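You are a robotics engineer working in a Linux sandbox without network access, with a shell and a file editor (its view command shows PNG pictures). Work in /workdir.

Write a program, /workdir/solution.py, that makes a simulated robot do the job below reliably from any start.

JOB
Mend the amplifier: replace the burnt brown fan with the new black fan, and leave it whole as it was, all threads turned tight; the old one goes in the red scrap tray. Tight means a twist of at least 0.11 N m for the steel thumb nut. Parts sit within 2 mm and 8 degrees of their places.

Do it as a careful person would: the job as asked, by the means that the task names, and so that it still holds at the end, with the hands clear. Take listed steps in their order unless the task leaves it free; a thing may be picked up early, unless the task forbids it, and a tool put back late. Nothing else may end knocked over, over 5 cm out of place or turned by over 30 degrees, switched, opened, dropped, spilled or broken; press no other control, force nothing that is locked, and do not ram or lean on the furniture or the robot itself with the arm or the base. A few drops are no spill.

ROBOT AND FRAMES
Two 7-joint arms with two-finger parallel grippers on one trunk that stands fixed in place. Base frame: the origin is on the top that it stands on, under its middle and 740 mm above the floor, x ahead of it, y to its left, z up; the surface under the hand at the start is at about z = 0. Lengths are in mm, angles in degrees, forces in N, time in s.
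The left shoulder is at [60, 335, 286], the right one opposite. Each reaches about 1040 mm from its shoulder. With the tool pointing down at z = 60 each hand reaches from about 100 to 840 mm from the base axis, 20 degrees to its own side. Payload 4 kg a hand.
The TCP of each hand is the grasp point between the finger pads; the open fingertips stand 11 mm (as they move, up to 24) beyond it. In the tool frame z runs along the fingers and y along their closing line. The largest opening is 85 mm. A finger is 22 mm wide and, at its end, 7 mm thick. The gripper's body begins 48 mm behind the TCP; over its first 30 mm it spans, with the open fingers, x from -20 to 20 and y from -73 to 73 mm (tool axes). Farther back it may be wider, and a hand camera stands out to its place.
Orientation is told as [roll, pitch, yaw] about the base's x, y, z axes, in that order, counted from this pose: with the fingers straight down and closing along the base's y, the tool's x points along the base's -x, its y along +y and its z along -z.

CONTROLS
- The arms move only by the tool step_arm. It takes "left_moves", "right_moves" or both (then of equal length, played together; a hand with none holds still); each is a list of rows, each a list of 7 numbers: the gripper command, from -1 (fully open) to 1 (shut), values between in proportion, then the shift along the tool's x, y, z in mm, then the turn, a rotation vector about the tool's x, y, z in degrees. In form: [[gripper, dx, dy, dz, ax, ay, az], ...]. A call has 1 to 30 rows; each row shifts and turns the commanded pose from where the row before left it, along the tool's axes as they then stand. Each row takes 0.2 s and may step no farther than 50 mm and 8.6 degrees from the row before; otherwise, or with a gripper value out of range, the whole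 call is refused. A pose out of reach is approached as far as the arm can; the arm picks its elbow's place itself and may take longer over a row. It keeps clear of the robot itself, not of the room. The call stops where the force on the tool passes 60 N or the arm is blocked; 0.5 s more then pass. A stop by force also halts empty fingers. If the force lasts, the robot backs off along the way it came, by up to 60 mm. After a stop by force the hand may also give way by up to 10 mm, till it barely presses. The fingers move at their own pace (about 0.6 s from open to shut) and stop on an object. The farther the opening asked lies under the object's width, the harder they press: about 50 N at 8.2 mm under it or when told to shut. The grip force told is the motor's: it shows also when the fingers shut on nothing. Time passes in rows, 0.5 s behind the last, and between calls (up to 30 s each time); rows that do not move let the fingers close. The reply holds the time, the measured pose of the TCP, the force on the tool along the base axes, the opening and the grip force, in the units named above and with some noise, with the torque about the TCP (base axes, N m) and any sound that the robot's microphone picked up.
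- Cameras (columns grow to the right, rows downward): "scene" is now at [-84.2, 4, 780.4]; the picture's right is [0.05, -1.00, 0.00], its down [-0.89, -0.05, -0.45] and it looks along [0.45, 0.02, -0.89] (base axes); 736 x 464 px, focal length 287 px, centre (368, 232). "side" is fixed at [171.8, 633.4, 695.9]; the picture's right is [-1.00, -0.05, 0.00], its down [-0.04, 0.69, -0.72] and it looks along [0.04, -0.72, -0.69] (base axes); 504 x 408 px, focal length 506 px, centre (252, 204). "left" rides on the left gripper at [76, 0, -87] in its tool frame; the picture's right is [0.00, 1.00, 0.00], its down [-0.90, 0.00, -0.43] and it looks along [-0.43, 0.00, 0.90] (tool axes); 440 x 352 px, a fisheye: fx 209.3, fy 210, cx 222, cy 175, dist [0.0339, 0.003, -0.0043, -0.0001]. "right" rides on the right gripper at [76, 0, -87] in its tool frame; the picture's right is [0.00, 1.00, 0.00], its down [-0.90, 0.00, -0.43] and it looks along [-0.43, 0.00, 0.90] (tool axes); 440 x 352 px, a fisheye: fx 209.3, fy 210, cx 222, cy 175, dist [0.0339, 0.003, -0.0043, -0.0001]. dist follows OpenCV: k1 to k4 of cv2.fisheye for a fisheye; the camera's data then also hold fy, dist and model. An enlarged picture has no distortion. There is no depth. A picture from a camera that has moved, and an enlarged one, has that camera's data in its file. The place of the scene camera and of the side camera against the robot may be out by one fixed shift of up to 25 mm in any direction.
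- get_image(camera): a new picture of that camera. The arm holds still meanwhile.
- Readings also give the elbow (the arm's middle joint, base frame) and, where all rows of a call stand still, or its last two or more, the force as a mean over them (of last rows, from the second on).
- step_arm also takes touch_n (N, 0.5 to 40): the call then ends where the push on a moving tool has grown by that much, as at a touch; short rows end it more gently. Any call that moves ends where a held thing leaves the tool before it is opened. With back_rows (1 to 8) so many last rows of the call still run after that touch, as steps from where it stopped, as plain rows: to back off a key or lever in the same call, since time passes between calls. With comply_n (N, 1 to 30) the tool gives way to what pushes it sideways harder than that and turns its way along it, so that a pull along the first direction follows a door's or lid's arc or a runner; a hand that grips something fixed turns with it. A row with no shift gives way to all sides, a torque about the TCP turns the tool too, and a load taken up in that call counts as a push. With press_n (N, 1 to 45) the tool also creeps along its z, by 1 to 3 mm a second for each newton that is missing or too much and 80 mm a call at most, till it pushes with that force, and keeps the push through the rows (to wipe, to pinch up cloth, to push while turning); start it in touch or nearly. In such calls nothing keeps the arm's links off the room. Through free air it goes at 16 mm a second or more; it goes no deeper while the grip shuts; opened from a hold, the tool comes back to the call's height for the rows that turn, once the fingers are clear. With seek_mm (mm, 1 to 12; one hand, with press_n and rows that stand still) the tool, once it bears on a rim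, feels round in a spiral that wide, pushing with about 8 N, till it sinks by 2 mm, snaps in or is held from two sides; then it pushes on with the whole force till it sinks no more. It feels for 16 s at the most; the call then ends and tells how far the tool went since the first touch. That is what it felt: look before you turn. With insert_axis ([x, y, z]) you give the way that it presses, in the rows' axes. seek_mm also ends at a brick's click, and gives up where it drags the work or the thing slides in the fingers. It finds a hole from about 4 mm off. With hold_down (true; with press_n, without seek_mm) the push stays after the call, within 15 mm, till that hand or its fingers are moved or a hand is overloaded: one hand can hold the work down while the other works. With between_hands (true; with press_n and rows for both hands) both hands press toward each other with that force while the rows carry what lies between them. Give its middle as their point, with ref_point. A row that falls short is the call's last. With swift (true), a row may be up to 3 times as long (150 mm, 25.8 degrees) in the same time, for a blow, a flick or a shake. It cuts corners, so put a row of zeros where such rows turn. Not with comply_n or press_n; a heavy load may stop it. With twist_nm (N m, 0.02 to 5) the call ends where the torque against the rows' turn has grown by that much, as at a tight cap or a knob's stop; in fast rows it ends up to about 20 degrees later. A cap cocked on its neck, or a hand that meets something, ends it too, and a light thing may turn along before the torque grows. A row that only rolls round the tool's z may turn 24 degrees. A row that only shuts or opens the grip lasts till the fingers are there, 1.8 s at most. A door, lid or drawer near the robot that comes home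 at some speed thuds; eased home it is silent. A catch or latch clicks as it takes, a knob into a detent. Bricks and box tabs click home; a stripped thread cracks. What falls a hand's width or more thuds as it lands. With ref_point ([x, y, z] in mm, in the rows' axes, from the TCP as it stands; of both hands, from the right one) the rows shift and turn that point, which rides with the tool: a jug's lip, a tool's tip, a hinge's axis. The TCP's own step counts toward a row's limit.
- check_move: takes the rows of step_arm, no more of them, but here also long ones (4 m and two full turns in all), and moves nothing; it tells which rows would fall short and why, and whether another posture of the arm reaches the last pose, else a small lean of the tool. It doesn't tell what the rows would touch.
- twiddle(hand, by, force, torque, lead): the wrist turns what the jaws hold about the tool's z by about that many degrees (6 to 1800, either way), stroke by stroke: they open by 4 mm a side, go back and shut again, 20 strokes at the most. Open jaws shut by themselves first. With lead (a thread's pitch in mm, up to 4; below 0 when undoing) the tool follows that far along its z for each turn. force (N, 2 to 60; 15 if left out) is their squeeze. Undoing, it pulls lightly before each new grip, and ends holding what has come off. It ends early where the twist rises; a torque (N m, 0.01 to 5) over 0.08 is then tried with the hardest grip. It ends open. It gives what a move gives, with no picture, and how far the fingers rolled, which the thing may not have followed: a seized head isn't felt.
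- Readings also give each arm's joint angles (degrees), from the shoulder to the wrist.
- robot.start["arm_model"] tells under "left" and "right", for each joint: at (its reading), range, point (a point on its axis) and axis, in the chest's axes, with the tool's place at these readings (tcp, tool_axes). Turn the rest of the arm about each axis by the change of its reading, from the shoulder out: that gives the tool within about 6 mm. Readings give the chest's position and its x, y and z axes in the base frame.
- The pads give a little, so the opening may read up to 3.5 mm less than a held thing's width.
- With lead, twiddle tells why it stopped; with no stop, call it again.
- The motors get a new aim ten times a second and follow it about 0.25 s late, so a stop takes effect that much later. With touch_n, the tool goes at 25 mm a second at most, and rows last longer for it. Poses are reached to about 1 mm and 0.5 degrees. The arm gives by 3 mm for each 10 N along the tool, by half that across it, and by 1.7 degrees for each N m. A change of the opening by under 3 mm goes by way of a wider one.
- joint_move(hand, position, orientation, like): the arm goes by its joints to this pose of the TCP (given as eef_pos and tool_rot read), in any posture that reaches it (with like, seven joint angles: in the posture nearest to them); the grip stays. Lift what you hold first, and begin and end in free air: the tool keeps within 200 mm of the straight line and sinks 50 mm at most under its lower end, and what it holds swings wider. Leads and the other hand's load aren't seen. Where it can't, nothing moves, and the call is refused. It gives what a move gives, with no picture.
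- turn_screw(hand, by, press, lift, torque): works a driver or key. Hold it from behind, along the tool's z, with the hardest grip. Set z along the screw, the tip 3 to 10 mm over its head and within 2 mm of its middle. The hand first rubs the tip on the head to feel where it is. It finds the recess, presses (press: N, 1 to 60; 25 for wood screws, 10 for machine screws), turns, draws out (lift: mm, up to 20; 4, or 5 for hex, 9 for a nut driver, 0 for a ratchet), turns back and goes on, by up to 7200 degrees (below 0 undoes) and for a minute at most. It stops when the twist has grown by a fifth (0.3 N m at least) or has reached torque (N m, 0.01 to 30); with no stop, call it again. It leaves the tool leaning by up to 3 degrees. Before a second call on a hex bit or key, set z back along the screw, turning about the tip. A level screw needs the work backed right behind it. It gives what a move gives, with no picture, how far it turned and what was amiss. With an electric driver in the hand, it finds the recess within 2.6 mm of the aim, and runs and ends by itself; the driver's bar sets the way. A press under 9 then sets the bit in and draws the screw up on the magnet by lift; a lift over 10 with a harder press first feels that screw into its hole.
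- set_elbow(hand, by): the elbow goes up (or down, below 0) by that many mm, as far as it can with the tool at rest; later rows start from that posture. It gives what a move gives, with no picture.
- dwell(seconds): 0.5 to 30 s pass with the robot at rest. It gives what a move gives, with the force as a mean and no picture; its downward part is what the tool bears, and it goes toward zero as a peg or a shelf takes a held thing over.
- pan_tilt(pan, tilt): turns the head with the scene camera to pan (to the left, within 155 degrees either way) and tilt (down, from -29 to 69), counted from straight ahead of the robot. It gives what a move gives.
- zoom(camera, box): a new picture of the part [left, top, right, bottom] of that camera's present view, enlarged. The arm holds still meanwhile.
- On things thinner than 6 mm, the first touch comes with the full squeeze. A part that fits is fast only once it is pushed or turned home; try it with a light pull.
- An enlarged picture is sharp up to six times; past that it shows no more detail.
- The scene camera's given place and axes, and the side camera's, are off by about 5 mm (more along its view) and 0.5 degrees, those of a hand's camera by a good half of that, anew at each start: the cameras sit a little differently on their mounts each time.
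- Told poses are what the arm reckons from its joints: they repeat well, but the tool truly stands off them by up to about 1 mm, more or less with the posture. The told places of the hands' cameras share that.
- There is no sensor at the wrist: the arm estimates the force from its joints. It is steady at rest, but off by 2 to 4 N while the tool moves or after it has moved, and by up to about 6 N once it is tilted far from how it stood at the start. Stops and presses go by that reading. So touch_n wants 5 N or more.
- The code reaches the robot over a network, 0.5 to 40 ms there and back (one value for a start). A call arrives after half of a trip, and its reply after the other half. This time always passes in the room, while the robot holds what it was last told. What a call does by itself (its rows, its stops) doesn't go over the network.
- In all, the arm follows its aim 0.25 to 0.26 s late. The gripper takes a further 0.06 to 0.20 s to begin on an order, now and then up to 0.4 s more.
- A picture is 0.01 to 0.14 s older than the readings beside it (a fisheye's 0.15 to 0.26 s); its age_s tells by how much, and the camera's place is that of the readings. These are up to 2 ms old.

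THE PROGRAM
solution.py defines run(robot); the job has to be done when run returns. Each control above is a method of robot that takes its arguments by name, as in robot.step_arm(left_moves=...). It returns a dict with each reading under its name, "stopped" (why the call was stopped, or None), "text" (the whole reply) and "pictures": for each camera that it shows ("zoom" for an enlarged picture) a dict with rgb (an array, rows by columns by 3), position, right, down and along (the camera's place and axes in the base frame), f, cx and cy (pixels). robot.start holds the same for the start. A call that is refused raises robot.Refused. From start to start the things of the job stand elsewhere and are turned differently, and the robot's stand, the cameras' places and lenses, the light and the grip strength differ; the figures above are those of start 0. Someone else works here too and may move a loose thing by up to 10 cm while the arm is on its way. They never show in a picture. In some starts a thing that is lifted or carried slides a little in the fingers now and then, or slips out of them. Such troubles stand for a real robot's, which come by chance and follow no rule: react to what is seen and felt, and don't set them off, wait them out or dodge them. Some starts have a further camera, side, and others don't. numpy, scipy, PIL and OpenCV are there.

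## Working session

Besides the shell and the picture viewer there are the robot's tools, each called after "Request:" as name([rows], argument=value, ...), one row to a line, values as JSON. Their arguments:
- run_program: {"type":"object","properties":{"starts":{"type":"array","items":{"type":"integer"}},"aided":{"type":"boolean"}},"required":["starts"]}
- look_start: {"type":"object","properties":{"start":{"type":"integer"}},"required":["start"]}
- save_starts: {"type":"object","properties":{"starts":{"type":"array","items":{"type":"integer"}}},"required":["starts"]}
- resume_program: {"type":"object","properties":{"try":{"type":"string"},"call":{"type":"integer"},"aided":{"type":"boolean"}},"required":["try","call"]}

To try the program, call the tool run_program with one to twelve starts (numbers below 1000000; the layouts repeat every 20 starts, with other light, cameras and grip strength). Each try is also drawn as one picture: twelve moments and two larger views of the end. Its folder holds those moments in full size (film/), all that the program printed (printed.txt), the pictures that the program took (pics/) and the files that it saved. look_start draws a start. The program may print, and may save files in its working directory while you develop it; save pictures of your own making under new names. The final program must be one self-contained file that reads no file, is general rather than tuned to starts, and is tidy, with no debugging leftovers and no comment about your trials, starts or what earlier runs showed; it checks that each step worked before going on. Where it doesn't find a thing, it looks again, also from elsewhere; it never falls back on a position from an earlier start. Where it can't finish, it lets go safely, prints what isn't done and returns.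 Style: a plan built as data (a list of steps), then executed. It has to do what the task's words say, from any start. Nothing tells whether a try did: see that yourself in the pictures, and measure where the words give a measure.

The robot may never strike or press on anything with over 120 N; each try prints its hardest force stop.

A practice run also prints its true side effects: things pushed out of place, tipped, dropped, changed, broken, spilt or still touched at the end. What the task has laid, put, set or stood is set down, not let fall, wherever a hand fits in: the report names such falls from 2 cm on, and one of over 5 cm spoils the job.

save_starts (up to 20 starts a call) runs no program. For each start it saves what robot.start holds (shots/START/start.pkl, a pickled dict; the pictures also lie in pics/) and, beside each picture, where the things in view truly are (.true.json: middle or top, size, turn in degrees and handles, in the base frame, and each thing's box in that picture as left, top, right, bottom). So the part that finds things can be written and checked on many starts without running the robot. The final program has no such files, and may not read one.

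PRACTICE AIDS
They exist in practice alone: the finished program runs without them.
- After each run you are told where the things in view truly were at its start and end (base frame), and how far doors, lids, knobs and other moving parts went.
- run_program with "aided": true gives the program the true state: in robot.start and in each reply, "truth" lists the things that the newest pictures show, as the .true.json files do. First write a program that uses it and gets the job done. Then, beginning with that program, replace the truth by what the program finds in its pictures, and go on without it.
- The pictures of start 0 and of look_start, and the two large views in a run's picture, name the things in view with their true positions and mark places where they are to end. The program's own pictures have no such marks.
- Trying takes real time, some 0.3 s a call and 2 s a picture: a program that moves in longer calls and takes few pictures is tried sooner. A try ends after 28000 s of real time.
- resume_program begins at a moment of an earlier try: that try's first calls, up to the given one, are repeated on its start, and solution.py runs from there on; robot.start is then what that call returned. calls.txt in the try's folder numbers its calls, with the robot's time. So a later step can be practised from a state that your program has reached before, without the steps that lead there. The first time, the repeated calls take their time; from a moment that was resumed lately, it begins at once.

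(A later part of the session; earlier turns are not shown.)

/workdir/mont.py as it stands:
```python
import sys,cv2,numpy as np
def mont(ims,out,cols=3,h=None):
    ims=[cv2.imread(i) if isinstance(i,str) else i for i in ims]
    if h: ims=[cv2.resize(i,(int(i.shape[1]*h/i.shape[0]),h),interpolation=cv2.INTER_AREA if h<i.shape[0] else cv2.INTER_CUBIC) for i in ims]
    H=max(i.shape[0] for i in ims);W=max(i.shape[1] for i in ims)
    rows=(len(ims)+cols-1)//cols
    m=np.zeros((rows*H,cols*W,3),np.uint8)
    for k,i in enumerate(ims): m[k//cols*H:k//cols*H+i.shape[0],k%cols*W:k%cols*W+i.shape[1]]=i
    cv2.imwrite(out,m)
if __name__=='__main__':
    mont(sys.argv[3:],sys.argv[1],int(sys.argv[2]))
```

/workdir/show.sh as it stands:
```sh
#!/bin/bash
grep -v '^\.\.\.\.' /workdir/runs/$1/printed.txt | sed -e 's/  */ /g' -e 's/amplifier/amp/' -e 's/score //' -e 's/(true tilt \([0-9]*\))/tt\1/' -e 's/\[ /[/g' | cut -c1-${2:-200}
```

```bash
cd /workdir; cat src/e_job.py
```

```text
# ---------------------------------------------------------------- the job

PRESS = 2.5  # mm: the hand bears down this much while it turns a nut, so that the amplifier stays put
STROKE = 2 * SPIN_LIMIT


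class Job:
    def __init__(self, robot):
        self.robot = robot
        self.hands = [Hand(robot, "right"), Hand(robot, "left")]
        self.hand = None
        fan_seat = level((0, 0, OLD_FAN.height))
        guard_seat = raised(fan_seat, GUARD.height)
        self.amplifier = Thing("amplifier", AMPLIFIER)
        self.tray = Thing("scrap tray", TRAY)
        self.old_fan = Thing("old fan", OLD_FAN, fan_seat)
        self.new_fan = Thing("new fan", NEW_FAN, fan_seat)
        self.guard = Thing("guard", GUARD, guard_seat)
        self.nuts = [Thing(f"{which} nut", NUT, guard_seat @ level((*stud, NUT.height)))
                     for which, stud in zip(("first", "second"), STUDS)]
        self.things = {thing.name: thing for thing in
                       (self.amplifier, self.tray, self.old_fan, self.new_fan, self.guard, *self.nuts)}
        for part in (self.old_fan, self.guard, *self.nuts):
            part.carrier, part.relative = self.amplifier, part.seat
        self.ground = 5.0  # the height of what the amplifier stands on; a guess until it is felt
        self.ground_felt = False

    @property
    def cruise(self):
        """The TCP's height at which hand and load clear the whole amplifier."""
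        return self.ground + (123 if self.ground_felt else 145)

    def on_amplifier(self, thing):
        return thing is self.amplifier or thing.carrier is self.amplifier

    def obstacles(self, *but):
        return [box for thing in self.things.values() if thing not in but for box in thing.boxes]

    def cover(self, thing):
        """The boxes, in the thing's frame, of the parts that are mounted together with it."""
        seats = {part: np.eye(4) if part is self.amplifier else part.relative
                 for part in self.things.values() if self.on_amplifier(part)}
        return [(inverse(seats[thing]) @ seat, *solid) for part, seat in seats.items()
                if thing in seats and part is not thing for solid in part.shape.solids]

    def candidates(self, view, thing, middle, radius, count=1, leeway=None):
        """Where the picture suggests the thing around `middle`, up to `leeway` higher or lower; the best first."""
        if leeway is None:
            leeway = 21 if np.allclose(view.camera, view.told) else 7
        turns = thing.shape.turns(0.0 if thing.relative is None else yaw_of(thing.pose))
        found = [pair for lift in range(-leeway, leeway + 1, 7)
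                 for pair in search(view, thing.shape.edges, turns, middle + lift * UP, radius, count, self.cover(thing))]
        best = []
        for merit, T in sorted(found, key=lambda pair: -pair[0]):
            if all(apart(T[:3, 3], other[:3, 3]) > 8 for _, other in best):
                best.append((merit, T))
        return best[:count]

    def clearance(self, T, gap, *but):
        points = apply(T, hand_outline(gap))
        return min(box_distance(points, box).min() for box in self.obstacles(*but))

    # -- choosing and preparing a hand

    def use_hand(self, *points):
        """Brings in a hand that reaches all these points, the one at work if it does."""
        if self.hand and (self.hand.load or all(self.hand.reaches(point) for point in points)):
            return self.hand
        able = [hand for hand in self.hands if all(hand.reaches(point) for point in points)]
        if not able:
            raise Trouble("no hand reaches the place")
        for other in self.hands:
            if other is not able[0]:
                self.park(other)
        hand = able[0]
        hand.swing_to([*self.amplifier.position[:2], self.cruise + 70], SPIN_LIMIT)
        self.hand = hand
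        return hand

    def park(self, hand):
        hand.rise(self.cruise + 100)
        hand.swing_to([380, 450 * hand.outward, self.cruise + 190], -90 * hand.outward)
        if hand is self.hand:
            self.hand = None

    def ready_hand(self, *points):
        hand = self.use_hand(*points)
        if hand.mount is None:
            self.calibrate(hand)
        return hand

    def calibrate(self, hand):
        """Finds where the camera truly sits: there, its views from all round agree."""
        self.locate(self.amplifier, hand)
        stack = [thing for thing in self.things.values() if self.on_amplifier(thing) and thing.shape is not NUT]
        mark = max(stack, key=lambda thing: thing.position[2])
        middle, low, sightings = mark.position, self.amplifier.position[2] + 85, []
        for spin, rise in ((130, 0), (45, 35), (-45, 0), (-130, 35)):
            hand.travel(hand.at([*middle[:2], low + rise], spin), low)
            T, view = self.sight(hand, mark, 10)
            if T is None:
                raise Trouble(f"the {mark} wasn't seen from all sides")
            sightings.append((view.told, inverse(view.camera) @ T))
        above = mark.position[2] - self.amplifier.position[2] + AMPLIFIER.height
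        if not self.ground_felt:
            self.ground = self.feel_height(hand, solve_mount(sightings, None)[1], 16) - above
            self.ground_felt = True
        hand.mount, T = solve_mount(sightings, self.ground + above)
        self.amplifier.place(level([*T[:2, 3], self.ground + AMPLIFIER.height], yaw_of(self.amplifier.pose)))

    def feel_height(self, hand, T, leeway):
        """Touches the top face at T with shut fingers, held clear of the nuts, and tells its height."""
        hand.open(0)
        yaw = yaw_of(self.amplifier.pose)
        target = self.handiest(hand, [level(T[:3, 3] + fingertip(0) * UP, yaw + way) for way in (-45, 135)])
        hand.travel(raised(target, leeway), self.cruise)
        touched = hand.feel(raised(target, -leeway), 1.5)
        height = hand.position[2] - fingertip(0)
        hand.rise(self.cruise)
        if not touched:
            raise Trouble("the fingers felt nothing where they should")
        return height

    def handiest(self, hand, poses, gap=None, *but):
        """Of these poses of the hand, one with room around it and little roll from the present one."""
        def cost(T):
            spin = hand.spin(T)
            room = 15 if gap is None else self.clearance(T, gap, *but)
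            return (abs(spin - hand.spin(hand.pose)) + 0.5 * abs(spin) + 1000 * (abs(spin) > SPIN_LIMIT)
                    + 30 * max(0, 15 - room))
        return min(poses, key=cost)

    # -- finding things

    def hover(self, hand, point, spin=None):
        """Puts the hand's camera over the point, with the fingers and their load beside it."""
        if not hand.load and hand.opening < 60:
            hand.rise(self.cruise)
            hand.opening = FULLY_OPEN
        if spin is None:
            spin = np.clip(hand.spin(hand.pose), -SPIN_LIMIT, SPIN_LIMIT)
        T = hand.at([*point[:2], self.cruise], spin)
        back = apply(T, (50 if hand.load and hand.load.shape is not NUT else 30, 0, 0))
        hand.travel(hand.at(back, spin) if hand.reaches(back) else T, self.cruise)

    def sight(self, hand, thing, radius):
        """One close look for the thing within `radius` of where it is thought to be."""
        shape = thing.shape
        view = hand.close_view(thing.position, shape.radius + radius)
        if hand.load:
            view.hidden_by += hand.load.boxes
        guesses = [T for _, T in self.candidates(view, thing, thing.position, radius, 2)]
        if shape.leans:
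            guesses += [pose(T[:3, 3], turn((*lean, 0)) @ T[:3, :3]) for T in guesses[:1] for lean in circle(9, 6)[0]]
        fits = [fit(view, shape.edges, T, shape.slack, self.cover(thing), shape.tolerance) for T in guesses]
        T, score = max(fits, key=lambda pair: pair[1], default=(None, 0))
        self.note(thing, view, T, score)
        return (thing.like_before(T) if score >= shape.agree else None), view

    def note(self, *_):
        pass

    def locate(self, thing, hand=None, spin=None):
        """Looks at the thing from close by, searching for it if it isn't where it was."""
        for place in self.places_to_look(thing, hand):
            seeker = hand or self.ready_hand(place[:3, 3])
            if not seeker.reaches(place[:3, 3]):
                continue
            thing.place(place)
            for _ in range(2):
                self.hover(seeker, thing.position, spin)
                T, _ = self.sight(seeker, thing, 22)
                if T is None:
                    break
                near = apart(T[:3, 3], thing.position) < 12
                thing.place(T)
                if near:
                    return
        raise Trouble(f"the {thing} wasn't found")

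    def places_to_look(self, thing, hand):
        """Where the thing was, then where wide pictures from there and from all around suggest it."""
        shape, last = thing.shape, thing.pose
        if last[2, 3] < self.ground + 60:
            yield last
        height = self.ground + shape.height
        others = [other for other in self.things.values() if other is not thing and other.shape.width]
        for offset in [(0, 0), *circle(150, 6)[0]]:
            point = np.array([*(last[:2, 3] + offset), height])
            seeker = hand or self.hand
            if not seeker.reaches(point):
                continue
            self.hover(seeker, point)
            for merit, T in self.candidates(seeker.wide_view(), thing, point, 150, 3):
                taken = thing is not self.amplifier and any(apart(T[:3, 3], other.position) < 15 for other in others)
                if merit > 0.2 and not taken:
                    yield T
        thing.place(last)

    def survey(self):
        """Finds the amplifier, the new fan and the tray roughly with the head camera, then the amplifier exactly."""
        wanted = (self.amplifier, self.new_fan, self.tray)
        for pan in (None, 0, 25, -25):
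            if pan is not None:
                for hand in self.hands:
                    self.park(hand)
                self.robot.pan_tilt(pan=pan, tilt=60)
            view = View(self.robot.get_image(camera="scene")["pictures"]["scene"])
            for thing in wanted:
                for merit, T in self.candidates(view, thing, (380, 0, self.ground + thing.shape.height), 450, 1, 0):
                    if merit > 0.5:
                        thing.place(T)
            if all(thing.relative is not None for thing in wanted):
                break
        else:
            raise Trouble("not seen: " + ", ".join(str(thing) for thing in wanted if thing.relative is None))
        rough = self.amplifier.position
        hand = self.use_hand(rough)
        for _, T in self.candidates(hand.wide_view(), self.amplifier, rough, 140):
            self.amplifier.place(T)
        self.ready_hand(rough)
        shift = self.amplifier.position - rough
        for thing in (self.new_fan, self.tray) * bool(np.linalg.norm(shift) < 45):
            thing.place(level(shift) @ thing.pose)

    def locate_amplifier(self, hand, spin=None):
        self.locate(self.amplifier, hand, spin)
        T = self.amplifier.pose
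        self.amplifier.place(level(T[:3, 3], yaw_of(T)))

    def free_spot(self, hand, thing):
        """The nearest place beside the amplifier where the ground is bare and flat."""
        middle = np.array([*self.amplifier.position[:2], self.ground])
        others = [other for other in self.things.values()
                  if other is not thing and other.relative is not None and other.carrier is None]
        for spin in (None, 0, -120, 120):
            if spin is not None:
                self.hover(hand, middle, spin)
            view = hand.wide_view()
            view.hidden_by += self.obstacles()
            points, bare = bare_ground(view, middle)
            spots = points[bare > thing.shape.room]
            for spot in spots[np.argsort(np.linalg.norm(spots - middle, axis=1))]:
                goal = level(spot + UP * thing.shape.height, yaw_of(thing.pose))
                crowded = any(apart(spot, other.position) < other.shape.room + thing.shape.radius + 5 for other in others)
                if (not crowded and apart(spot, middle) > 105 and hand.reaches(spot)
                        and self.clearance(goal @ inverse(thing.relative), thing.shape.width + 14, thing) > 10):
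                    return goal
        raise Trouble(f"there is no free place for the {thing}")

    # -- picking up and setting down

    def grasp_pose(self, thing, yaw=0.0):
        shape = thing.shape
        return thing.pose @ level((0, 0, fingertip(shape.width) - shape.depth), yaw)

    def straddle(self, hand, thing, target, opening):
        """Brings the open fingers down on both sides of the thing, after a last look at it."""
        hand.opening = opening
        over = level((0, 0, thing.shape.depth + 4))
        hand.travel(target @ over, self.cruise)
        mark = self.amplifier if self.on_amplifier(thing) else thing
        T, _ = self.sight(hand, mark, 8)
        if T is None or apart(T[:3, 3], mark.position) > 2.5:
            raise Trouble(f"the {mark} is no longer where it was")
        hand.settle(target @ over)
        if hand.feel(target, 3.0, TOUCH + 2):
            raise Trouble(f"the fingers met something on their way down to the {thing}")

    def take(self, hand, thing):
        hand.shut(thing.shape.width)
        centred = inverse(hand.pose) @ thing.pose
        centred[1, 3] = 0
        thing.place(hand.pose @ centred, hand)
        hand.load = thing

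    def pick_up(self, thing, *goals):
        """Takes a thing that lies loose, with a hand that also reaches the goals."""
        if self.hand and self.hand.load is thing:
            return self.hand
        self.locate(thing)
        hand = self.ready_hand(thing.position, *goals)
        shape = thing.shape
        poses = [self.grasp_pose(thing, yaw) for yaw in np.arange(0, 360, shape.symmetry or 15)]
        for opening in (shape.width + 14, shape.width + 7):
            target = self.handiest(hand, poses, opening, thing)
            if self.clearance(target, opening, thing) > 2:
                break
        self.straddle(hand, thing, target, opening)
        self.take(hand, thing)
        hand.move(hand.pose @ level((0, 0, 12)), 6.0)
        hand.rise(self.cruise)
        return hand

    def check_hold(self, hand):
        """Looks how the load sits in the fingers; tells how far it has slid and tipped."""
        thing = hand.load
        before = thing.pose
        view = hand.close_view(thing.position, thing.shape.radius + 10)
        guesses = [before] + [before @ pose((0, 0, -down), turn(hand.pose[:3, 1] @ before[:3, :3] * tip))
                              for down in (0, 3, 6) for tip in (-20, -10, 0, 10, 20) if down or tip]
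        best, most = None, 0.0
        for guess in guesses:
            T, score = fit(view, thing.shape.held or thing.shape.edges, guess, (3, 3, 3, 4, 4, 4), (), thing.shape.tolerance)
            if score > most + 0.03:
                best, most = T, score
            if most > 0.85:
                break
        self.note(thing, view, best, most)
        if most < 0.65:
            return np.inf, np.inf
        thing.place(thing.like_before(best), hand)
        return apart(before[:3, 3], thing.position), tilt_of(thing.relative)

    def insist_on_hold(self, hand, slide, tip):
        """Sets the load down, to be taken anew, if it sits too far off in the fingers."""
        thing = hand.load
        slid, tipped = self.check_hold(hand)
        if slid > slide or tipped > tip:
            self.put_aside(hand)
            raise Trouble(f"the {thing} had shifted in the fingers")

    def set_down(self, hand, goal, leeway=8.0):
        """Lowers the load until it stands, and lets go."""
        thing = hand.load
        target = goal @ inverse(thing.relative)
        hand.travel(raised(target, leeway), self.cruise)
        if not hand.feel(raised(target, -leeway - 8)):
            raise Trouble(f"the {thing} found no ground")
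        hand.open(thing.shape.width + 9)
        hand.move(raised(hand.pose, thing.shape.depth + 4), 6.0)
        hand.rise(self.cruise)

    def put_aside(self, hand):
        self.check_hold(hand)
        self.set_down(hand, self.free_spot(hand, hand.load))

    # -- taking the amplifier apart

    def lift_off(self, thing, *goals):
        """Draws the guard or a fan straight up off the studs."""
        hand = self.ready_hand(self.amplifier.position, *goals)
        self.locate_amplifier(hand)
        target = self.handiest(hand, [self.grasp_pose(thing, yaw) for yaw in (0, 90, 180, 270)])
        self.straddle(hand, thing, target, thing.shape.width + 12)
        seat = thing.relative
        self.take(hand, thing)
        hand.move(raised(hand.pose, STUD_HEIGHT + thing.shape.height - seat[2, 3] + 5), 5.0)
        if not self.amplifier_stayed(hand):
            hand.feel(target)
            hand.open(thing.shape.width + 12)
            thing.carrier, thing.relative = self.amplifier, seat
            raise Trouble(f"the amplifier came up with the {thing}")
        hand.rise(self.cruise)
        return hand

    def amplifier_stayed(self, hand):
        T, _ = self.sight(hand, self.amplifier, 8)
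        return T is not None and abs(T[2, 3] - self.ground - AMPLIFIER.height) < 3 and tilt_of(T) < 4

    def stroke(self, hand, axis, angle):
        """Grips the nut at `axis`, turns it and follows its thread; tells whether the twist rose."""
        start = hand.at(axis, np.sign(angle) * -SPIN_LIMIT)
        hand.opening = NUT.width + 9
        back = hand.spin(start) - hand.spin(hand.pose)
        if abs(back) > 5:
            hand.send([hand.row()] + hand.roll_rows(back))
        rows = hand.rows_to(start, 2.0)
        hand.opening = 0.0
        rows += [hand.row(), hand.row((0, 0, -PRESS))] + hand.roll_rows(angle, PITCH * angle / 360)
        stopped = hand.send(rows + [hand.row((0, 0, PRESS))], **({"twist_nm": 0.25} if angle < 0 else {}))
        if abs(hand.gap - NUT.width) > 3:
            raise Trouble("the nut isn't between the fingers")
        axis[2] += PITCH * angle / 360
        return stopped

    def unscrew(self, nut):
        hand = self.ready_hand(self.amplifier.position)
        self.locate_amplifier(hand, -SPIN_LIMIT)
        axis = self.grasp_pose(nut)[:3, 3]
        self.straddle(hand, nut, hand.at(axis, -SPIN_LIMIT), NUT.width + 14)
        for strokes in (int(THREAD_TURN / STROKE) + 1, 2, 2, 2):
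            for _ in range(strokes):
                self.stroke(hand, axis, STROKE)
            held = hand.pose
            hand.move(raised(held, 8), 3.0)
            if self.amplifier_stayed(hand):
                nut.place(hand.pose @ level((0, 0, NUT.depth - fingertip(NUT.width))), hand)
                hand.load = nut
                hand.rise(self.cruise)
                return hand
            hand.move(held, 3.0)
        raise Trouble(f"the {nut} doesn't come off")

    def take_off(self, thing):
        """Takes a nut or the guard off the amplifier and lays it beside it."""
        if thing.carrier is self.amplifier:
            (self.unscrew if thing.shape is NUT else self.lift_off)(thing)
        if self.hand.load is thing:
            self.put_aside(self.hand)
        self.locate(thing)

    def in_tray(self, thing):
        inside = apply(inverse(self.tray.pose), thing.position)
        return np.abs(inside[:2]).max() < 25 and inside[2] < 10

    def scrap(self, thing):
        """Lays the thing in the tray."""
        if not self.hand.load:
            self.locate(self.tray)
        if thing.carrier is self.amplifier:
            hand = self.lift_off(thing, self.tray.position)
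        else:
            hand = self.pick_up(thing, self.tray.position)
        self.locate(self.tray, hand)
        self.check_hold(hand)
        floor = self.tray.pose @ level((0, 0, thing.shape.height - 18))
        goals = [floor @ level((0, 0, 0), yaw) @ inverse(thing.relative) for yaw in (0, 90, 180, 270)]
        self.set_down(hand, self.handiest(hand, goals) @ thing.relative, 12.0)
        self.locate(thing)
        if not self.in_tray(thing):
            raise Trouble(f"the {thing} doesn't lie in the tray")

    # -- putting it together

    def fit_on(self, thing):
        """Threads the new fan or the guard down the studs."""
        hand = self.pick_up(thing, self.amplifier.position)
        seats = [thing.seat @ level((0, 0, 0), yaw) for yaw in (0, 90, 180, 270)]
        poses = [self.amplifier.pose @ seat @ inverse(thing.relative) for seat in seats]
        best = poses[0] if abs(hand.spin(poses[0])) < SPIN_LIMIT and thing is self.guard else self.handiest(hand, poses)
        seat = next(seat for seat, T in zip(seats, poses) if T is best)
        self.locate_amplifier(hand, hand.spin(best))
        self.insist_on_hold(hand, 10, 10)
        target = self.amplifier.pose @ seat @ inverse(thing.relative)
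        travel = STUD_HEIGHT + thing.shape.height - seat[2, 3]
        hand.travel(raised(target, travel + 3), self.cruise)
        hand.settle(raised(target, travel + 3))
        hand.feel(raised(target, -4))
        short = hand.position[2] - target[2, 3]
        self.note(thing, "short", short)
        if short > 1.5:
            raise Trouble(f"the {thing} stopped {short:.0f} mm over its seat")
        hand.open(thing.shape.width + 12)
        thing.carrier, thing.relative = self.amplifier, seat
        hand.rise(self.cruise)
        self.check_seated(hand, thing)

    def check_seated(self, hand, thing):
        self.locate_amplifier(hand)
        T, _ = self.sight(hand, thing, 6)
        if T is None or np.linalg.norm(T[:3, 3] - thing.position) > 1.5 + (thing.shape is NUT):
            raise Trouble(f"the {thing} isn't seen in its place")

    def screw_on(self, nut):
        hand = self.pick_up(nut, self.amplifier.position)
        self.locate_amplifier(hand, SPIN_LIMIT)
        self.insist_on_hold(hand, 4, 5)
        foot = apply(nut.relative, -NUT.height * UP)
        mouth = apply(self.amplifier.pose @ nut.seat, (PITCH * THREAD_TURN / 360 - NUT.height) * UP)
        start = hand.at(mouth, SPIN_LIMIT) @ level(-foot)
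        hand.travel(raised(start, 6), self.cruise)
        hand.settle(raised(start, 6))
        hand.feel(raised(start, -4), 1.0)
        short = hand.position[2] - start[2, 3]
        self.note(nut, "short", short)
        if abs(short) > 1.5:
            raise Trouble(f"the {nut} didn't find its stud")
        axis = np.array([*mouth[:2], hand.position[2] - PITCH * 250 / 360])
        hand.load = None
        nut.carrier, nut.relative = self.amplifier, nut.seat
        hand.send([hand.row((0, 0, -(1 + PITCH * 250 / 360) / 30), (0, 0, -250 / 30))] * 30,
                  ref_point=[float(v) for v in POINTING_DOWN @ foot])
        left = THREAD_TURN - 250 - 150
        while left > 60 and not self.stroke(hand, axis, -min(left, STROKE)):
            left -= STROKE
        self.tighten(hand, nut, axis)

    def tighten(self, hand, nut, axis):
        hand.open(NUT.width + 9)
        hand.send(hand.roll_rows(SPIN_LIMIT - 45 - hand.spin(hand.pose)))
        hand.move(hand.at(axis, SPIN_LIMIT - 45), 2.0)
        for _ in range(2):
            hand.reading = self.robot.twiddle(hand=hand.side, by=500, torque=TWIST, lead=PITCH)
            self.note(nut, "twiddle", hand.reading)
            if "rose to the torque" in (hand.reading["stopped"] or ""):
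                break
        else:
            raise Trouble(f"the {nut} doesn't get tight")
        hand.open(NUT.width + 9)
        hand.rise(self.cruise)
        self.locate_amplifier(hand)
        proud = self.feel_height(hand, nut.pose, 5) - nut.position[2]
        self.note(nut, "proud", proud)
        if proud > 1.0:
            raise Trouble(f"the {nut} is tight {proud:.1f} mm over its seat")

    def inspect(self):
        hand = self.ready_hand(self.amplifier.position)
        self.check_seated(hand, self.guard)

    # -- getting clear

    def back_off(self):
        """Takes the hand straight up; it lets go of anything but its load."""
        hand = self.hand
        if hand and hand.position[2] < self.cruise - 3:
            if not hand.load:
                hand.open(max(hand.gap + 8, hand.opening))
            hand.rise(self.cruise, 8.0)

    def withdraw(self):
        self.back_off()
        if self.hand and self.hand.load:
            self.put_aside(self.hand)
        if self.hand:
            self.hand.rise(self.cruise + 120)


def solve_mount(sightings, height):
    """The camera's correction, and the mark's pose, that make all sightings of the mark agree.

    sightings: (the camera's told pose, the mark's pose in the camera); height: the mark's, if known.
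    """
    def poses(q):
        mount = pose(q[:3], turn(q[3:]))
        return mount, [told @ mount @ seen for told, seen in sightings]

    def misses(q):
        marks = poses(q)[1]
        places = np.array([T[:3, 3] for T in marks])
        leans = np.array([lean_of(T) for T in marks])
        anchor = 0.0 if height is None else places[:, 2].mean() - height
        return np.r_[(places - places.mean(0)).ravel() / 0.15, (leans - leans.mean(0)).ravel() / 0.2,
                     anchor / 0.1, q[:3] / 3.0, q[3:] / 0.4]

    mount, marks = poses(least_squares(misses, np.zeros(6)).x)
    if np.ptp([T[:3, 3] for T in marks], axis=0).max() > 2:
        raise Trouble("the views of the amplifier don't agree")
    yaw = yaw_of(marks[0]) + np.mean([wrap(yaw_of(T) - yaw_of(marks[0])) for T in marks])
    return mount, level(np.mean([T[:3, 3] for T in marks], axis=0), yaw)


def bare_ground(view, middle, cell=2.5):
    """Points of the ground around `middle`, and how far from each it stays plain and pale."""
    points, seen, rgb, slopes = view.plan(middle, 240, cell)
    inner = cv2.erode(seen.astype(np.uint8), np.ones((3, 3))) > 0
    light = rgb.mean(2)
    plain = inner & (light > 0.55 * np.median(light[inner])) & (np.ptp(rgb, axis=2) < 0.45 * light)
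    for name in ("light", "yellow"):
        slope = np.abs(slopes[name])
        plain &= slope < max(0.06 if name == "light" else 0.018, 4 * np.median(slope[inner]))
    return points, cell * cv2.distanceTransform(np.pad(plain, 1).astype(np.uint8), cv2.DIST_L2, 5)[1:-1, 1:-1]
```

```bash
cd /workdir; cat x1.py; cat dev.py; ls runs; ls runs/016_start10; nproc
```

```text
np.set_printoptions(precision=1, suppress=True, linewidth=220)
def run(robot):
    job=Job(robot); R,L=job.hands
    job.park(L)
    def show(t): print(t,'%.1fs'%R.reading['time'],'spin %.0f'%R.spin(R.pose),np.round(R.reading['right_joint angles']),np.round(R.reading['right_elbow']),R.position)
    p=[329,20,150]
    for lim in (70,90,110):
        R.swing_to(p,0); show('start %d'%lim)
        for k in range(2):
            for s in (-lim,lim):
                R.send(R.roll_rows(s-R.spin(R.pose))); show(' roll')
                R.move(R.at([329,20,120],s),5); R.move(R.at(p,s),5); show(' move')
    R.reading=robot.set_elbow(hand='right',by=300); show('elbow'); print(R.reading['text'][-200:])
    r=robot.zoom(camera='right',box=[100,100,200,200]); print([k for k in r], r['right_eef_pos'], R.position, r['pictures']['zoom']['position'])
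    for y in (380,450,520,600):
        for x in (250,380,500):
            try:
                L.swing_to([x,y,320],-90); R.swing_to([329,20,150],0); out=[]
                for s in (-90,0,90):
                    T=R.at([200,255,40],s); M=inverse(R.pose)@T
                    rows=R.rows_to(raised(T,100),45); t=robot.check_move(right_moves=rows+[R.row((0,0,-100))])['text']; out.append(t[:90].replace('\n',' '))
                print(x,y,np.round(L.reading['left_elbow']),out)
            except Exception as e: print(x,y,e)
        if y==450: break
    print('.'*1500)
import glob,pickle,numpy as np,cv2
from mont import mont
np.set_printoptions(precision=2,suppress=True,linewidth=200)
def load(*names):
    g={}
    for f in sorted(glob.glob('/workdir/src/*.py')):
        if not names or f.split('/')[-1][0] in names: exec(compile(open(f).read(),f,'exec'),g)
    return g
def draw(g,view,model,T,own=(),reach=0.5,gain=1.4,scale=1):
    im=(255*(view.rgb[:,:,::-1]/255)**(1/gain)).astype(np.uint8).copy()
    im=cv2.resize(im,None,fx=scale,fy=scale,interpolation=cv2.INTER_CUBIC)
    m,n=g['match_edges'](view,model,T,reach,view.hidden_by+[(T,l,h) for l,h in own])
    px=view.project(g['apply'](T,m[:,:3])); miss=((px*m[:,3:5]).sum(1)-m[:,5])/m[:,6]
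    for p,e in zip(px,miss): cv2.circle(im,tuple(np.round(((p+.5)*scale-.5)*16).astype(int)),16,(0,255,0) if abs(e)<.3 else (0,0,255),-1,cv2.LINE_AA,4)
    return im
def resid(g,view,model,T,own=(),reach=0.6):
    out=[]
    for e in model:
        m,n=g['match_edges'](view,[e],T,reach,view.hidden_by+[(T,l,h) for l,h in own])
        if len(m)==0: out.append('-');continue
        px=view.project(g['apply'](T,m[:,:3])); miss=-((px*m[:,3:5]).sum(1)-m[:,5])/m[:,6]
        out.append('%+.2f/%.2f(%d/%d)'%(np.median(miss),1.48*np.median(np.abs(miss-np.median(miss))),len(m),n))
    return ' '.join(out)
002_start0
003_start0
004_start0
005_start0
006_start0
007_start16
007_start3
007_start6
007_start9
008_start0
009_start0
010_start0
011_start2
012_start2
013_start2
014_start2
015_start0
015_start2
015_start9
016_start0
016_start1
016_start10
016_start11
016_start12
016_start13
016_start3
016_start4
016_start5
016_start7
016_start8
016_start9
017_start0
calls.txt
film
film.png
log.pkl
pics
printed.txt
solution.py
2
```

View /workdir/start0/pics/000_scene.png

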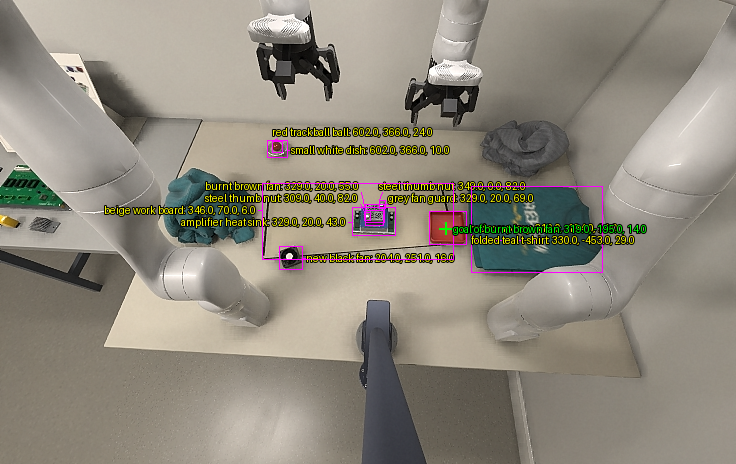

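```bash
cd /workdir; ./show.sh 017_start0 200 | head -40; echo; ./show.sh 016_start0 260 | sed -n '/fit the new fan/,$p' | head -40
```

```text
start 70 10.8s spin -0 [64. 28. 16. 102. -10. 52. 10.] [154. -153. 656.] [329.3 20.4 150.1]
 roll 12.4s spin -70 [96. 45. 73. 103. -47. 69. -25.] [40. -27. 577.] [328.4 20.4 150. ]
 move 16.6s spin -70 [96. 45. 73. 103. -47. 69. -25.] [40. -27. 578.] [328.1 20.8 151. ]
 roll 18.9s spin 70 [26. 34. -39. 100. 26. 55. 47.] [270. -234. 637.] [328.4 19.9 150.6]
 move 22.9s spin 70 [26. 34. -39. 100. 25. 55. 47.] [270. -233. 637.] [329. 19.7 150. ]
 roll 26.0s spin -70 [96. 46. 73. 103. -47. 69. -26.] [40. -26. 577.] [329.4 19.6 150. ]
 move 30.9s spin -70 [95. 46. 72. 102. -47. 69. -26.] [43. -26. 576.] [329.5 20. 149.8]
 roll 33.3s spin 70 [26. 34. -39. 100. 26. 55. 47.] [271. -233. 637.] [329.1 19.5 149.9]
 move 37.3s spin 70 [26. 34. -39. 100. 26. 55. 47.] [271. -232. 636.] [329.2 20.7 150. ]
start 90 40.5s spin 0 [64. 28. 18. 102. -10. 52. 11.] [152. -151. 655.] [328.7 20.2 150.1]
 roll 42.3s spin -90 [98. 54. 85. 103. -56. 79. -38.] [22. 13. 527.] [328.9 20.6 149.8]
 move 46.3s spin -90 [98. 54. 85. 103. -56. 78. -37.] [22. 12. 529.] [328.7 19.7 150.2]
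 roll 49.0s spin 90 [19. 39. -53. 100. 36. 59. 58.] [310. -254. 616.] [328.7 19.5 150. ]
 move 53.2s spin 90 [19. 39. -53. 100. 36. 60. 58.] [309. -252. 616.] [328.5 21.2 150.3]
 roll 56.1s spin -90 [98. 54. 85. 103. -56. 79. -37.] [22. 14. 525.] [329. 20.8 150. ]
 move 60.3s spin -90 [98. 55. 85. 102. -55. 79. -38.] [23. 15. 525.] [329.3 20.5 150.1]
 roll 63.8s spin 89 [19. 39. -53. 100. 36. 60. 57.] [310. -250. 615.] [327.7 19.8 149.8]
 move 68.4s spin 90 [19. 39. -53. 100. 36. 60. 58.] [311. -253. 615.] [329. 20.1 149.7]
start 110 72.2s spin -0 [64. 28. 18. 102. -11. 52. 11.] [151. -151. 656.] [329.2 19.6 150. ]
 roll 74.3s spin -110 [97. 49. 79. 103. -51. 73. -62.] [30. -8. 555.] [329.3 19.9 150.2]
 move 78.3s spin -110 [97. 49. 78. 102. -51. 73. -62.] [33. -8. 556.] [329.1 19.8 150.4]
 roll 82.2s spin 110 [10. 60. -85. 100. 60. 81. 57.] [418. -280. 502.] [327.5 20. 149.8]
 move 87.0s spin 110 [10. 60. -85. 100. 60. 81. 57.] [416. -278. 504.] [328.2 20. 150.3]
 roll 90.3s spin -110 [98. 49. 79. 103. -51. 73. -62.] [28. -9. 556.] [327.9 20.1 150.5]
 move 94.5s spin -110 [97. 49. 79. 103. -51. 73. -61.] [32. -9. 556.] [328.9 19.4 150.5]
 roll 98.4s spin 110 [10. 60. -85. 100. 61. 81. 57.] [416. -278. 505.] [328.1 20.1 150.4]
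 move 103.4s spin 110 [10. 60. -85. 99. 60. 81. 57.] [417. -279. 504.] [328.7 20.7 150.2]
elbow 106.9s spin 110 [53. 28. 2. 101. -1. 51. 112.] [182. -175. 658.] [328.3 20.3 150.6]
 658.0]
right hand out of reach, approached as far as the arm can: row 1
chest position: [-0.2, -0.0, 285.5]
chest axes: [[1.0, 0.0, 0.0], [0.0, 1.0, 0.0], [0.0, 0.0, 1.0]]
head pan, tilt: [3.0, 63.1]
Traceback (most recent call last):
 File "solution.py", line 1240, in run
 r=robot.zoom(camera='right',box=[100,100,200,200]); print([k for k in r], r['right_eef_pos'], R.position, r['pictures']['zoom']['position'])

== fit the new fan #145 302s
 #147 305s new fan 0.95 at [203.06 250.51 27.4 ] yaw 24.2 tilt 11.6 ERR [1.06 -0.17 1.6 ] yaw 0.2 tt11
 #148 307s step_arm: right hand out of reach, approached as far as the arm can: row 4 (row 4: the arm would meet the other arm; short by 5.0 mm and 4.0 degrees)
 #149 311s step_arm: right hand out of reach, approached as far as the arm can: row 2 (row 2: the arm would meet the other arm; short by 8.0 mm and 1.0 degrees)
Trying to fit the new fan: the right hand didn't get where it should.
 #151 312s step_arm: right hand out of reach, approached as far as the arm can: row 1 (row 1: the arm would meet the other arm; short by 8.0 mm and 0.0 degrees)
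== fit the new fan #151 312s
 #152 313s step_arm: right hand out of reach, approached as far as the arm can: row 1 (row 1: the arm would meet the other arm; short by 23.0 mm and 0.0 degrees)
Trying to fit the new fan: the right hand didn't get where it should.
 #154 315s step_arm: right hand out of reach, approached as far as the arm can: row 1 (row 1: the arm would meet the other arm; short by 8.0 mm and 0.0 degrees)
== fit the new fan #154 315s
 #155 316s step_arm: right hand out of reach, approached as far as the arm can: row 1 (row 1: the arm would meet the other arm; short by 22.0 mm and 0.0 degrees)
Trying to fit the new fan: the right hand didn't get where it should.
 #157 317s step_arm: right hand out of reach, approached as far as the arm can: row 1 (row 1: the arm would meet the other arm; short by 8.0 mm and 0.0 degrees)
== fit the new fan #157 317s
 #158 318s step_arm: right hand out of reach, approached as far as the arm can: row 1 (row 1: the arm would meet the other arm; short by 22.0 mm and 0.0 degrees)
Trying to fit the new fan: the right hand didn't get where it should.
 #160 319s step_arm: right hand out of reach, approached as far as the arm can: row 1 (row 1: the arm would meet the other arm; short by 8.0 mm and 0.0 degrees)
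== fit the new fan #160 319s
 #161 320s step_arm: right hand out of reach, approached as far as the arm can: row 1 (row 1: the arm would meet the other arm; short by 22.0 mm and 0.0 degrees)
Trying to fit the new fan: the right hand didn't get where it should.
 #163 321s step_arm: right hand out of reach, approached as far as the arm can: row 1 (row 1: the arm would meet the other arm; short by 8.0 mm and 0.0 degrees)
== fit the new fan #163 321s
 #164 322s step_arm: right hand out of reach, approached as far as the arm can: row 1 (row 1: the arm would meet the other arm; short by 22.0 mm and 0.0 degrees)
Trying to fit the new fan: the right hand didn't get where it should.
 #166 323s step_arm: right hand out of reach, approached as far as the arm can: row 1 (row 1: the arm would meet the other arm; short by 8.0 mm and 0.0 degrees)
Not done: fit the new fan; put the guard back; screw the first nut tight; screw the second nut tight; look the work over.
 #168 325s step_arm: right hand out of reach, approached as far as the arm can: row 1 (row 1: the arm would meet the other arm; short by 8.0 mm and 0.0 degrees)
Getting clear: the right hand didn't get where it should.
cpu 18
```

```bash
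cd /workdir; ./show.sh 016_start8 170
```

```text
== find the things #0 0s
 #6 13s amp 0.99 at [327.86 72.3 50.06] yaw 0.2 tilt 1.7 ERR [-1.14 2.24 5.07] yaw 0.2 tt0
 #8 15s guard 1.00 at [327.3 72.06 77.17] yaw 0.2 tilt 0.6 ERR [-1.74 2.06 4.17] yaw 0.2 tt0
 #11 19s guard 0.98 at [330.58 72.15 77.28] yaw 0.3 tilt 0.3 ERR [1.59 2.17 4.28] yaw 0.3 tt0
 #14 23s guard 0.99 at [330.17 69.35 76.54] yaw 0.3 tilt 0.5 ERR [1.2 -0.64 3.54] yaw 0.3 tt0
 #17 27s guard 1.00 at [327.44 69.18 76.44] yaw 0.3 tilt 0.3 ERR [-1.56 -0.84 3.44] yaw 0.3 tt0
== undo the first nut #22 39s
 #24 40s amp 0.95 at [328.7 71.5 45.2] yaw 0.4 tilt 1.3 ERR [-0.31 1.54 0.2 ] yaw 0.4 tt0
 #27 43s amp 0.89 at [328.66 70.52 43.12] yaw 0.2 tilt 0.4 ERR [-0.35 0.54 -1.88] yaw 0.2 tt0
 settle 2: [0.53 -0.05 0.51] [-0.2 -0.2 -0.07] -> [-0.44 0.18 0.21] [0.5 0.1 -0.07] j [95.7, 65.8, 90.0, 97.9, -66.3, 86.4, -75.0]
 #49 131s amp 1.00 at [330.48 70.63 45.02] yaw 0.9 tilt 0.7 ERR [0.47 0.66 0.02] yaw -0.1 tt0
 #51 132s first nut HELD 0.91 at [349.21 52.39 119.63] yaw 3.5 tilt 0.2 inhand [0.78 0.83 -10.37] [-0.05 0.09] ERR [1.18 1.4 -0.37] yaw 8.5 tt0
 #61 145s first nut 0.82 at [263.22 -10.57 24.43] yaw 3.4 tilt 0.0 ERR [0.22 0.43 -0.57] yaw 9.4 tt0
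== undo the second nut #61 145s
 #64 150s amp 0.98 at [330.01 71.64 45.71] yaw 1.0 tilt 1.1 ERR [-0. 1.68 0.71] yaw -0.0 tt0
 #67 153s amp 1.00 at [329.86 71.14 44.9 ] yaw 1.0 tilt 0.9 ERR [-0.17 1.15 -0.1 ] yaw -0.0 tt0
 settle 0: [0.14 0.08 0.31] [0.3 -0.1 0.24] -> [0.14 0.08 0.31] [0.3 -0.1 0.24] j [99.6, 57.5, 77.6, 95.2, -57.7, 76.4, -82.2]
 #87 238s amp 0.95 at [328.9 71.86 45.6 ] yaw -0.8 tilt 0.3 ERR [-0.1 0.87 0.6 ] yaw 0.2 tt0
 #89 240s second nut HELD 0.92 at [311.43 90.91 120.66] yaw 10.1 tilt 0.5 inhand [2.06 0.47 -9.24] [-0.17 0.26] ERR [0.38 0.86 0.66] yaw 14.1 tt0
 #99 252s second nut 0.74 at [329.69 178.64 25.51] yaw 10.0 tilt 0.0 ERR [-0.31 0.64 0.51] yaw 14.0 tt0
== lift off the guard #99 252s
 #101 253s amp 0.98 at [329.37 71.21 45.4 ] yaw -1.3 tilt 0.6 ERR [0.38 0.23 0.4 ] yaw -0.3 tt0
 #104 256s amp 1.00 at [329.44 71.71 44.39] yaw -0.9 tilt 0.1 ERR [0.43 0.71 -0.61] yaw 0.1 tt0
 settle 2: [0.15 0.62 0.3 ] [0. 0. 0.09] -> [-0.05 0.71 0.7 ] [0. 0. 0.09] j [22.9, 52.6, -59.3, 94.8, 50.1, 62.9, 81.6]
 #110 263s amp 1.00 at [329.15 71.28 45.02] yaw -0.7 tilt 0.8 ERR [0.18 0.3 0.02] yaw 0.3 tt0
 #112 265s guard HELD 0.93 at [329.23 72.66 114.36] yaw -1.0 tilt 0.2 inhand [0.11 0.76 -15.64] [-0.04 -0.18] ERR [0.24 0.65 0.36] yaw 0.0 tt0
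 #122 277s guard 1.00 at [294.6 237.58 13.98] yaw -1.1 tilt 0.0 ERR [0.6 0.58 -1.02] yaw -0.1 tt0
== lay the old fan in the scrap tray #122 277s
 #124 279s scrap tray 1.00 at [319.66 -142.94 30.62] yaw 0.1 tilt 2.8 ERR [0.55 0.53 -1.37] yaw 0.1 tt2
 #126 282s amp 1.00 at [329.46 71.54 45.72] yaw -0.9 tilt 0.4 ERR [0.45 0.53 0.72] yaw 0.1 tt0
 #129 285s amp 1.00 at [329.13 72.19 45.48] yaw -0.9 tilt 0.2 ERR [0.13 1.19 0.48] yaw 0.1 tt0
 settle 0: [0.06 0.14 0.32] [-0.1 0.1 -0.33] -> [0.06 0.14 0.32] [-0.1 0.1 -0.33] j [23.0, 53.5, -59.3, 95.1, 51.2, 62.5, 81.6]
 #133 292s amp 0.97 at [329.26 71.98 45.49] yaw -0.9 tilt 0.6 ERR [0.28 0.97 0.5 ] yaw 0.1 tt0
 #136 295s scrap tray 0.99 at [320.19 -143.37 30.59] yaw 0.1 tilt 3.0 ERR [1.11 0.07 -1.39] yaw 0.1 tt2
 #137 295s old fan HELD 0.92 at [366.65 -159.98 119.18] yaw -27.6 tilt 1.0 inhand [-0.3 1.23 -10.22] [0.46 -0.62] ERR [0.83 1.04 0.18] yaw 0.4 tt1
 #147 308s old fan 0.89 at [319.72 -141.47 32.78] yaw -89.7 tilt 2.6 ERR [-0.39 0.1 -0.21] yaw 0.3 tt2
== fit the new fan #147 308s
 #149 311s new fan 0.91 at [234.02 147.54 27.06] yaw 21.3 tilt 0.1 ERR [0.02 0.53 0.06] yaw 0.3 tt0
 #153 315s new fan 0.95 at [234. 147.12 25.78] yaw 21.4 tilt 0.3 ERR [0. 0.06 -1.22] yaw 0.4 tt0
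 settle 1: [0.3 -0.39 0.16] [-0.07 -0.15 0. ] -> [-0.16 -0.21 -0.14] [0.13 0.35 0.1 ] j [59.9, 45.6, -16.4, 91.5, 16.5, 45.7, 27.9]
 #160 325s amp 0.92 at [329. 71.52 45.07] yaw -0.8 tilt 0.6 ERR [0.01 0.5 0.07] yaw 0.2 tt0
 #161 325s new fan HELD 0.76 at [329.41 21.05 121.55] yaw -3.8 tilt 0.7 inhand [-0.5 0.46 -8.15] [-0.13 -0.56] ERR [0.4 -0.07 -0.45] yaw 0.2 tt0
 settle 2: [-0.23 -0.9 -0.09] [0.03 -0.14 -0.02] -> [0.27 -0.79 -0.58] [0.03 -0.14 -0.02] j [46.8, 36.4, -13.9, 95.6, 10.6, 48.7, 24.0]
 #166 335s new fan short 0.19
 #170 338s amp 0.99 at [329.02 71.92 45.27] yaw -0.8 tilt 0.1 ERR [0.02 0.92 0.27] yaw 0.2 tt0
 #171 338s new fan 0.93 at [329.39 71.17 64.33] yaw -0.8 tilt 0.5 ERR [-0.67 0.1 -0.67] yaw 0.2 tt0
== put the guard back #171 338s
 #173 340s guard 1.00 at [294.18 238.19 14.9 ] yaw -1.0 tilt 0.5 ERR [0.15 1.2 -0.1 ] yaw -0.0 tt0
 #177 346s guard 0.95 at [293.84 238.48 14.44] yaw -1.1 tilt 0.3 ERR [-0.17 1.46 -0.56] yaw -0.1 tt0
 settle 2: [-0.25 0.6 0.6 ] [0.07 -0.08 0.07] -> [0.17 0.11 0.2 ] [0.07 0.42 0.08] j [61.3, 57.6, -12.9, 65.3, 12.1, 58.8, 14.1]
 #185 355s amp 0.99 at [328.96 71.78 45.21] yaw -0.8 tilt 0.5 ERR [-0.04 0.76 0.21] yaw 0.2 tt0
 #186 355s guard HELD 0.86 at [328.79 21.88 114.95] yaw -3.8 tilt 0.8 inhand [0.25 0.36 -14.65] [0.41 -0.37] ERR [-0.17 0.83 -0.05] yaw 0.2 tt1
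 settle 2: [-0.45 0.49 0.87] [0.09 -0.13 0.16] -> [-0.63 -0.41 -0.14] [-0.01 -0.13 0.16] j [46.5, 37.2, -14.2, 95.4, 10.6, 48.5, 23.9]
 #191 363s guard short -0.07
 #195 366s amp 1.00 at [329.36 71.83 45.42] yaw -0.8 tilt 0.8 ERR [0.33 0.82 0.42] yaw 0.2 tt0
 #196 366s guard 0.96 at [329.38 71.96 72.76] yaw -1.2 tilt 0.1 ERR [0.38 0.96 -0.24] yaw -0.2 tt0
== screw the first nut tight #196 366s
 #198 368s first nut 0.89 at [262.78 -11.31 24.23] yaw 3.4 tilt 0.0 ERR [-0.22 -0.31 -0.77] yaw 9.4 tt0
 #202 373s first nut 0.55 at [263.46 -11.35 23.44] yaw 3.4 tilt 0.0 ERR [0.46 -0.35 -1.56] yaw 9.4 tt0
 settle 2: [0.84 -0.05 0.53] [0.1 0.2 0.1] -> [-0.22 -0.37 0.13] [0.1 0.1 0.1] j [49.7, 33.7, -10.5, 118.4, 11.9, 29.0, 9.5]
 #211 385s amp 0.99 at [330.27 71.96 45.99] yaw -0.9 tilt 0.3 ERR [1.27 0.97 0.99] yaw 0.1 tt0
 #212 385s first nut HELD 0.98 at [358.5 76.35 118.58] yaw 109.0 tilt 0.1 inhand [0.76 0.6 -9.31] [0.06 0.01] ERR [1.48 1.36 -0.42] yaw 9.0 tt0
 settle 1: [0.52 -0.15 0.18] [0. -0.1 -0.08] -> [-0.36 0.2 -0.42] [-0. -0.1 0.42] j [13.7, 66.8, -83.6, 94.5, 67.0, 82.4, 77.6]
 #216 391s first nut short -1.68
Trying to screw the first nut tight: the first nut didn't find its stud.
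== screw the first nut tight #217 393s
 #219 394s amp 1.00 at [332.8 69.87 45.64] yaw 0.3 tilt 0.2 ERR [0.79 0.87 0.64] yaw 0.3 tt0
 #220 394s first nut HELD 0.94 at [360.71 75.84 120.45] yaw 108.5 tilt 1.7 inhand [0.48 0.52 -9.35] [-0.29 -1.25] ERR [0.98 0.79 -0.55] yaw 7.5 tt2
 settle 0: [-0.46 0.02 -0.24] [0. -0.2 -0.08] -> [-0.46 0.02 -0.24] [0. -0.2 -0.08] j [13.5, 66.5, -83.0, 94.3, 66.5, 81.9, 78.5]
 #223 399s first nut short -1.07
 #232 448s step_arm: stopped in row 18 (right hand): the torque grew by the amount asked; the commanded pose is now the measured one
 #236 487s twiddle: fingers rolled: 500.0 | strokes: 4
 #237 528s twiddle: fingers rolled: 391.0 | strokes: 5 | stopped: the twist at the wrist rose to the torque asked for
 #241 531s amp 1.00 at [333.93 69.93 45.32] yaw 0.7 tilt 0.6 ERR [-0.05 0.95 0.32] yaw -0.3 tt0
 #246 539s first nut proud -0.62
== screw the second nut tight #246 539s
 #248 541s second nut 0.75 at [330.7 178.93 25.26] yaw 10.0 tilt 0.0 ERR [0.7 0.93 0.26] yaw 14.0 tt0
 #252 546s second nut 1.00 at [332.25 176.9 30.07] yaw 10.0 tilt 0.0 ERR [2.25 -1.1 5.07] yaw 14.0 tt0
Trying to screw the second nut tight: the second nut is no longer where it was.
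== screw the second nut tight #254 550s
 #256 552s second nut 0.69 at [328.84 180.21 18.14] yaw 10.0 tilt 0.0 ERR [-1.16 2.21 -6.86] yaw 14.0 tt0
 #260 556s second nut 0.82 at [329.55 179.77 24.53] yaw 10.0 tilt 0.0 ERR [-0.45 1.77 -0.47] yaw 14.0 tt0
 settle 0: [0.12 -0.02 -0.65] [0.1 -0.1 -0.1] -> [0.12 -0.02 -0.65] [0.1 -0.1 -0.1] j [68.9, 51.4, 12.8, 77.0, -12.4, 52.9, -103.3]
 #267 568s amp 1.00 at [334.3 70.41 45.67] yaw 0.7 tilt 1.4 ERR [0.3 1.36 0.67] yaw -0.3 tt0
 #268 568s second nut HELD 0.61 at [365.1 73.55 111.34] yaw -116.3 tilt 21.8 inhand [0.73 0.43 -18.16] [0.86 -21.45] ERR [5.42 0.88 -11.01] yaw 13.7 tt0
 #269 568s second nut HELD 0.61 at [363.84 73.44 113.51] yaw -116.5 tilt 21.1 inhand [-0.52 0.4 -15.98] [0.1 -20.84] ERR [4.08 0.65 -8.88] yaw 13.5 tt0
Trying to screw the second nut tight: the second nut had shifted in the fingers.
== screw the second nut tight #277 580s
 #279 581s second nut 0.84 at [335.42 176.07 25.37] yaw -116.4 tilt 0.0 ERR [0.42 0.07 0.37] yaw 13.6 tt0
 #284 587s second nut 0.69 at [336.25 176.36 24.89] yaw -116.4 tilt 0.0 ERR [1.25 0.36 -0.11] yaw 13.6 tt0
 settle 2: [-0.58 -0.2 -0.52] [-0.1 -0.1 0. ] -> [-0.52 -0.11 -0.02] [0.2 0.2 0. ] j [47.2, 54.4, -27.9, 75.3, 27.1, 57.1, 43.6]
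 #293 598s amp 0.99 at [334.65 70.06 45.51] yaw 0.7 tilt 1.7 ERR [0.66 1. 0.51] yaw -0.3 tt0
 #294 598s second nut HELD 0.95 at [364.29 73.76 118.88] yaw -56.2 tilt 0.1 inhand [0.95 0.81 -10.62] [0.21 0.04] ERR [0.29 0.77 -0.12] yaw 13.8 tt0
 settle 1: [-1.21 -0.11 0.31] [0.1 -0.1 -0.12] -> [-0.12 -0.29 -0.09] [0.1 -0.1 -0.12] j [26.2, 51.5, -59.1, 92.2, 47.9, 64.8, 91.9]
 #298 604s second nut short -0.61
 #311 669s step_arm: stopped in row 2 (right hand): the torque grew by the amount asked; the commanded pose is now the measured one
 #315 706s twiddle: fingers rolled: 500.0 | strokes: 4
 #316 723s twiddle: fingers rolled: 115.0 | strokes: 3 | stopped: the twist at the wrist rose to the torque asked for
 #320 725s amp 1.00 at [331.77 70.01 44.33] yaw -5.3 tilt 0.9 ERR [0.76 1.04 -0.66] yaw 0.7 tt0
 #325 732s second nut proud 0.57
== look the work over #325 732s
 #327 733s amp 1.00 at [331.95 69.79 44.85] yaw -5.4 tilt 0.8 ERR [0.97 0.81 -0.15] yaw 0.6 tt0
 #328 733s guard 0.95 at [331.77 69.9 72.79] yaw -5.4 tilt 0.1 ERR [0.77 0.91 -0.21] yaw 0.6 tt0
The amp is mended.
cpu 26
```

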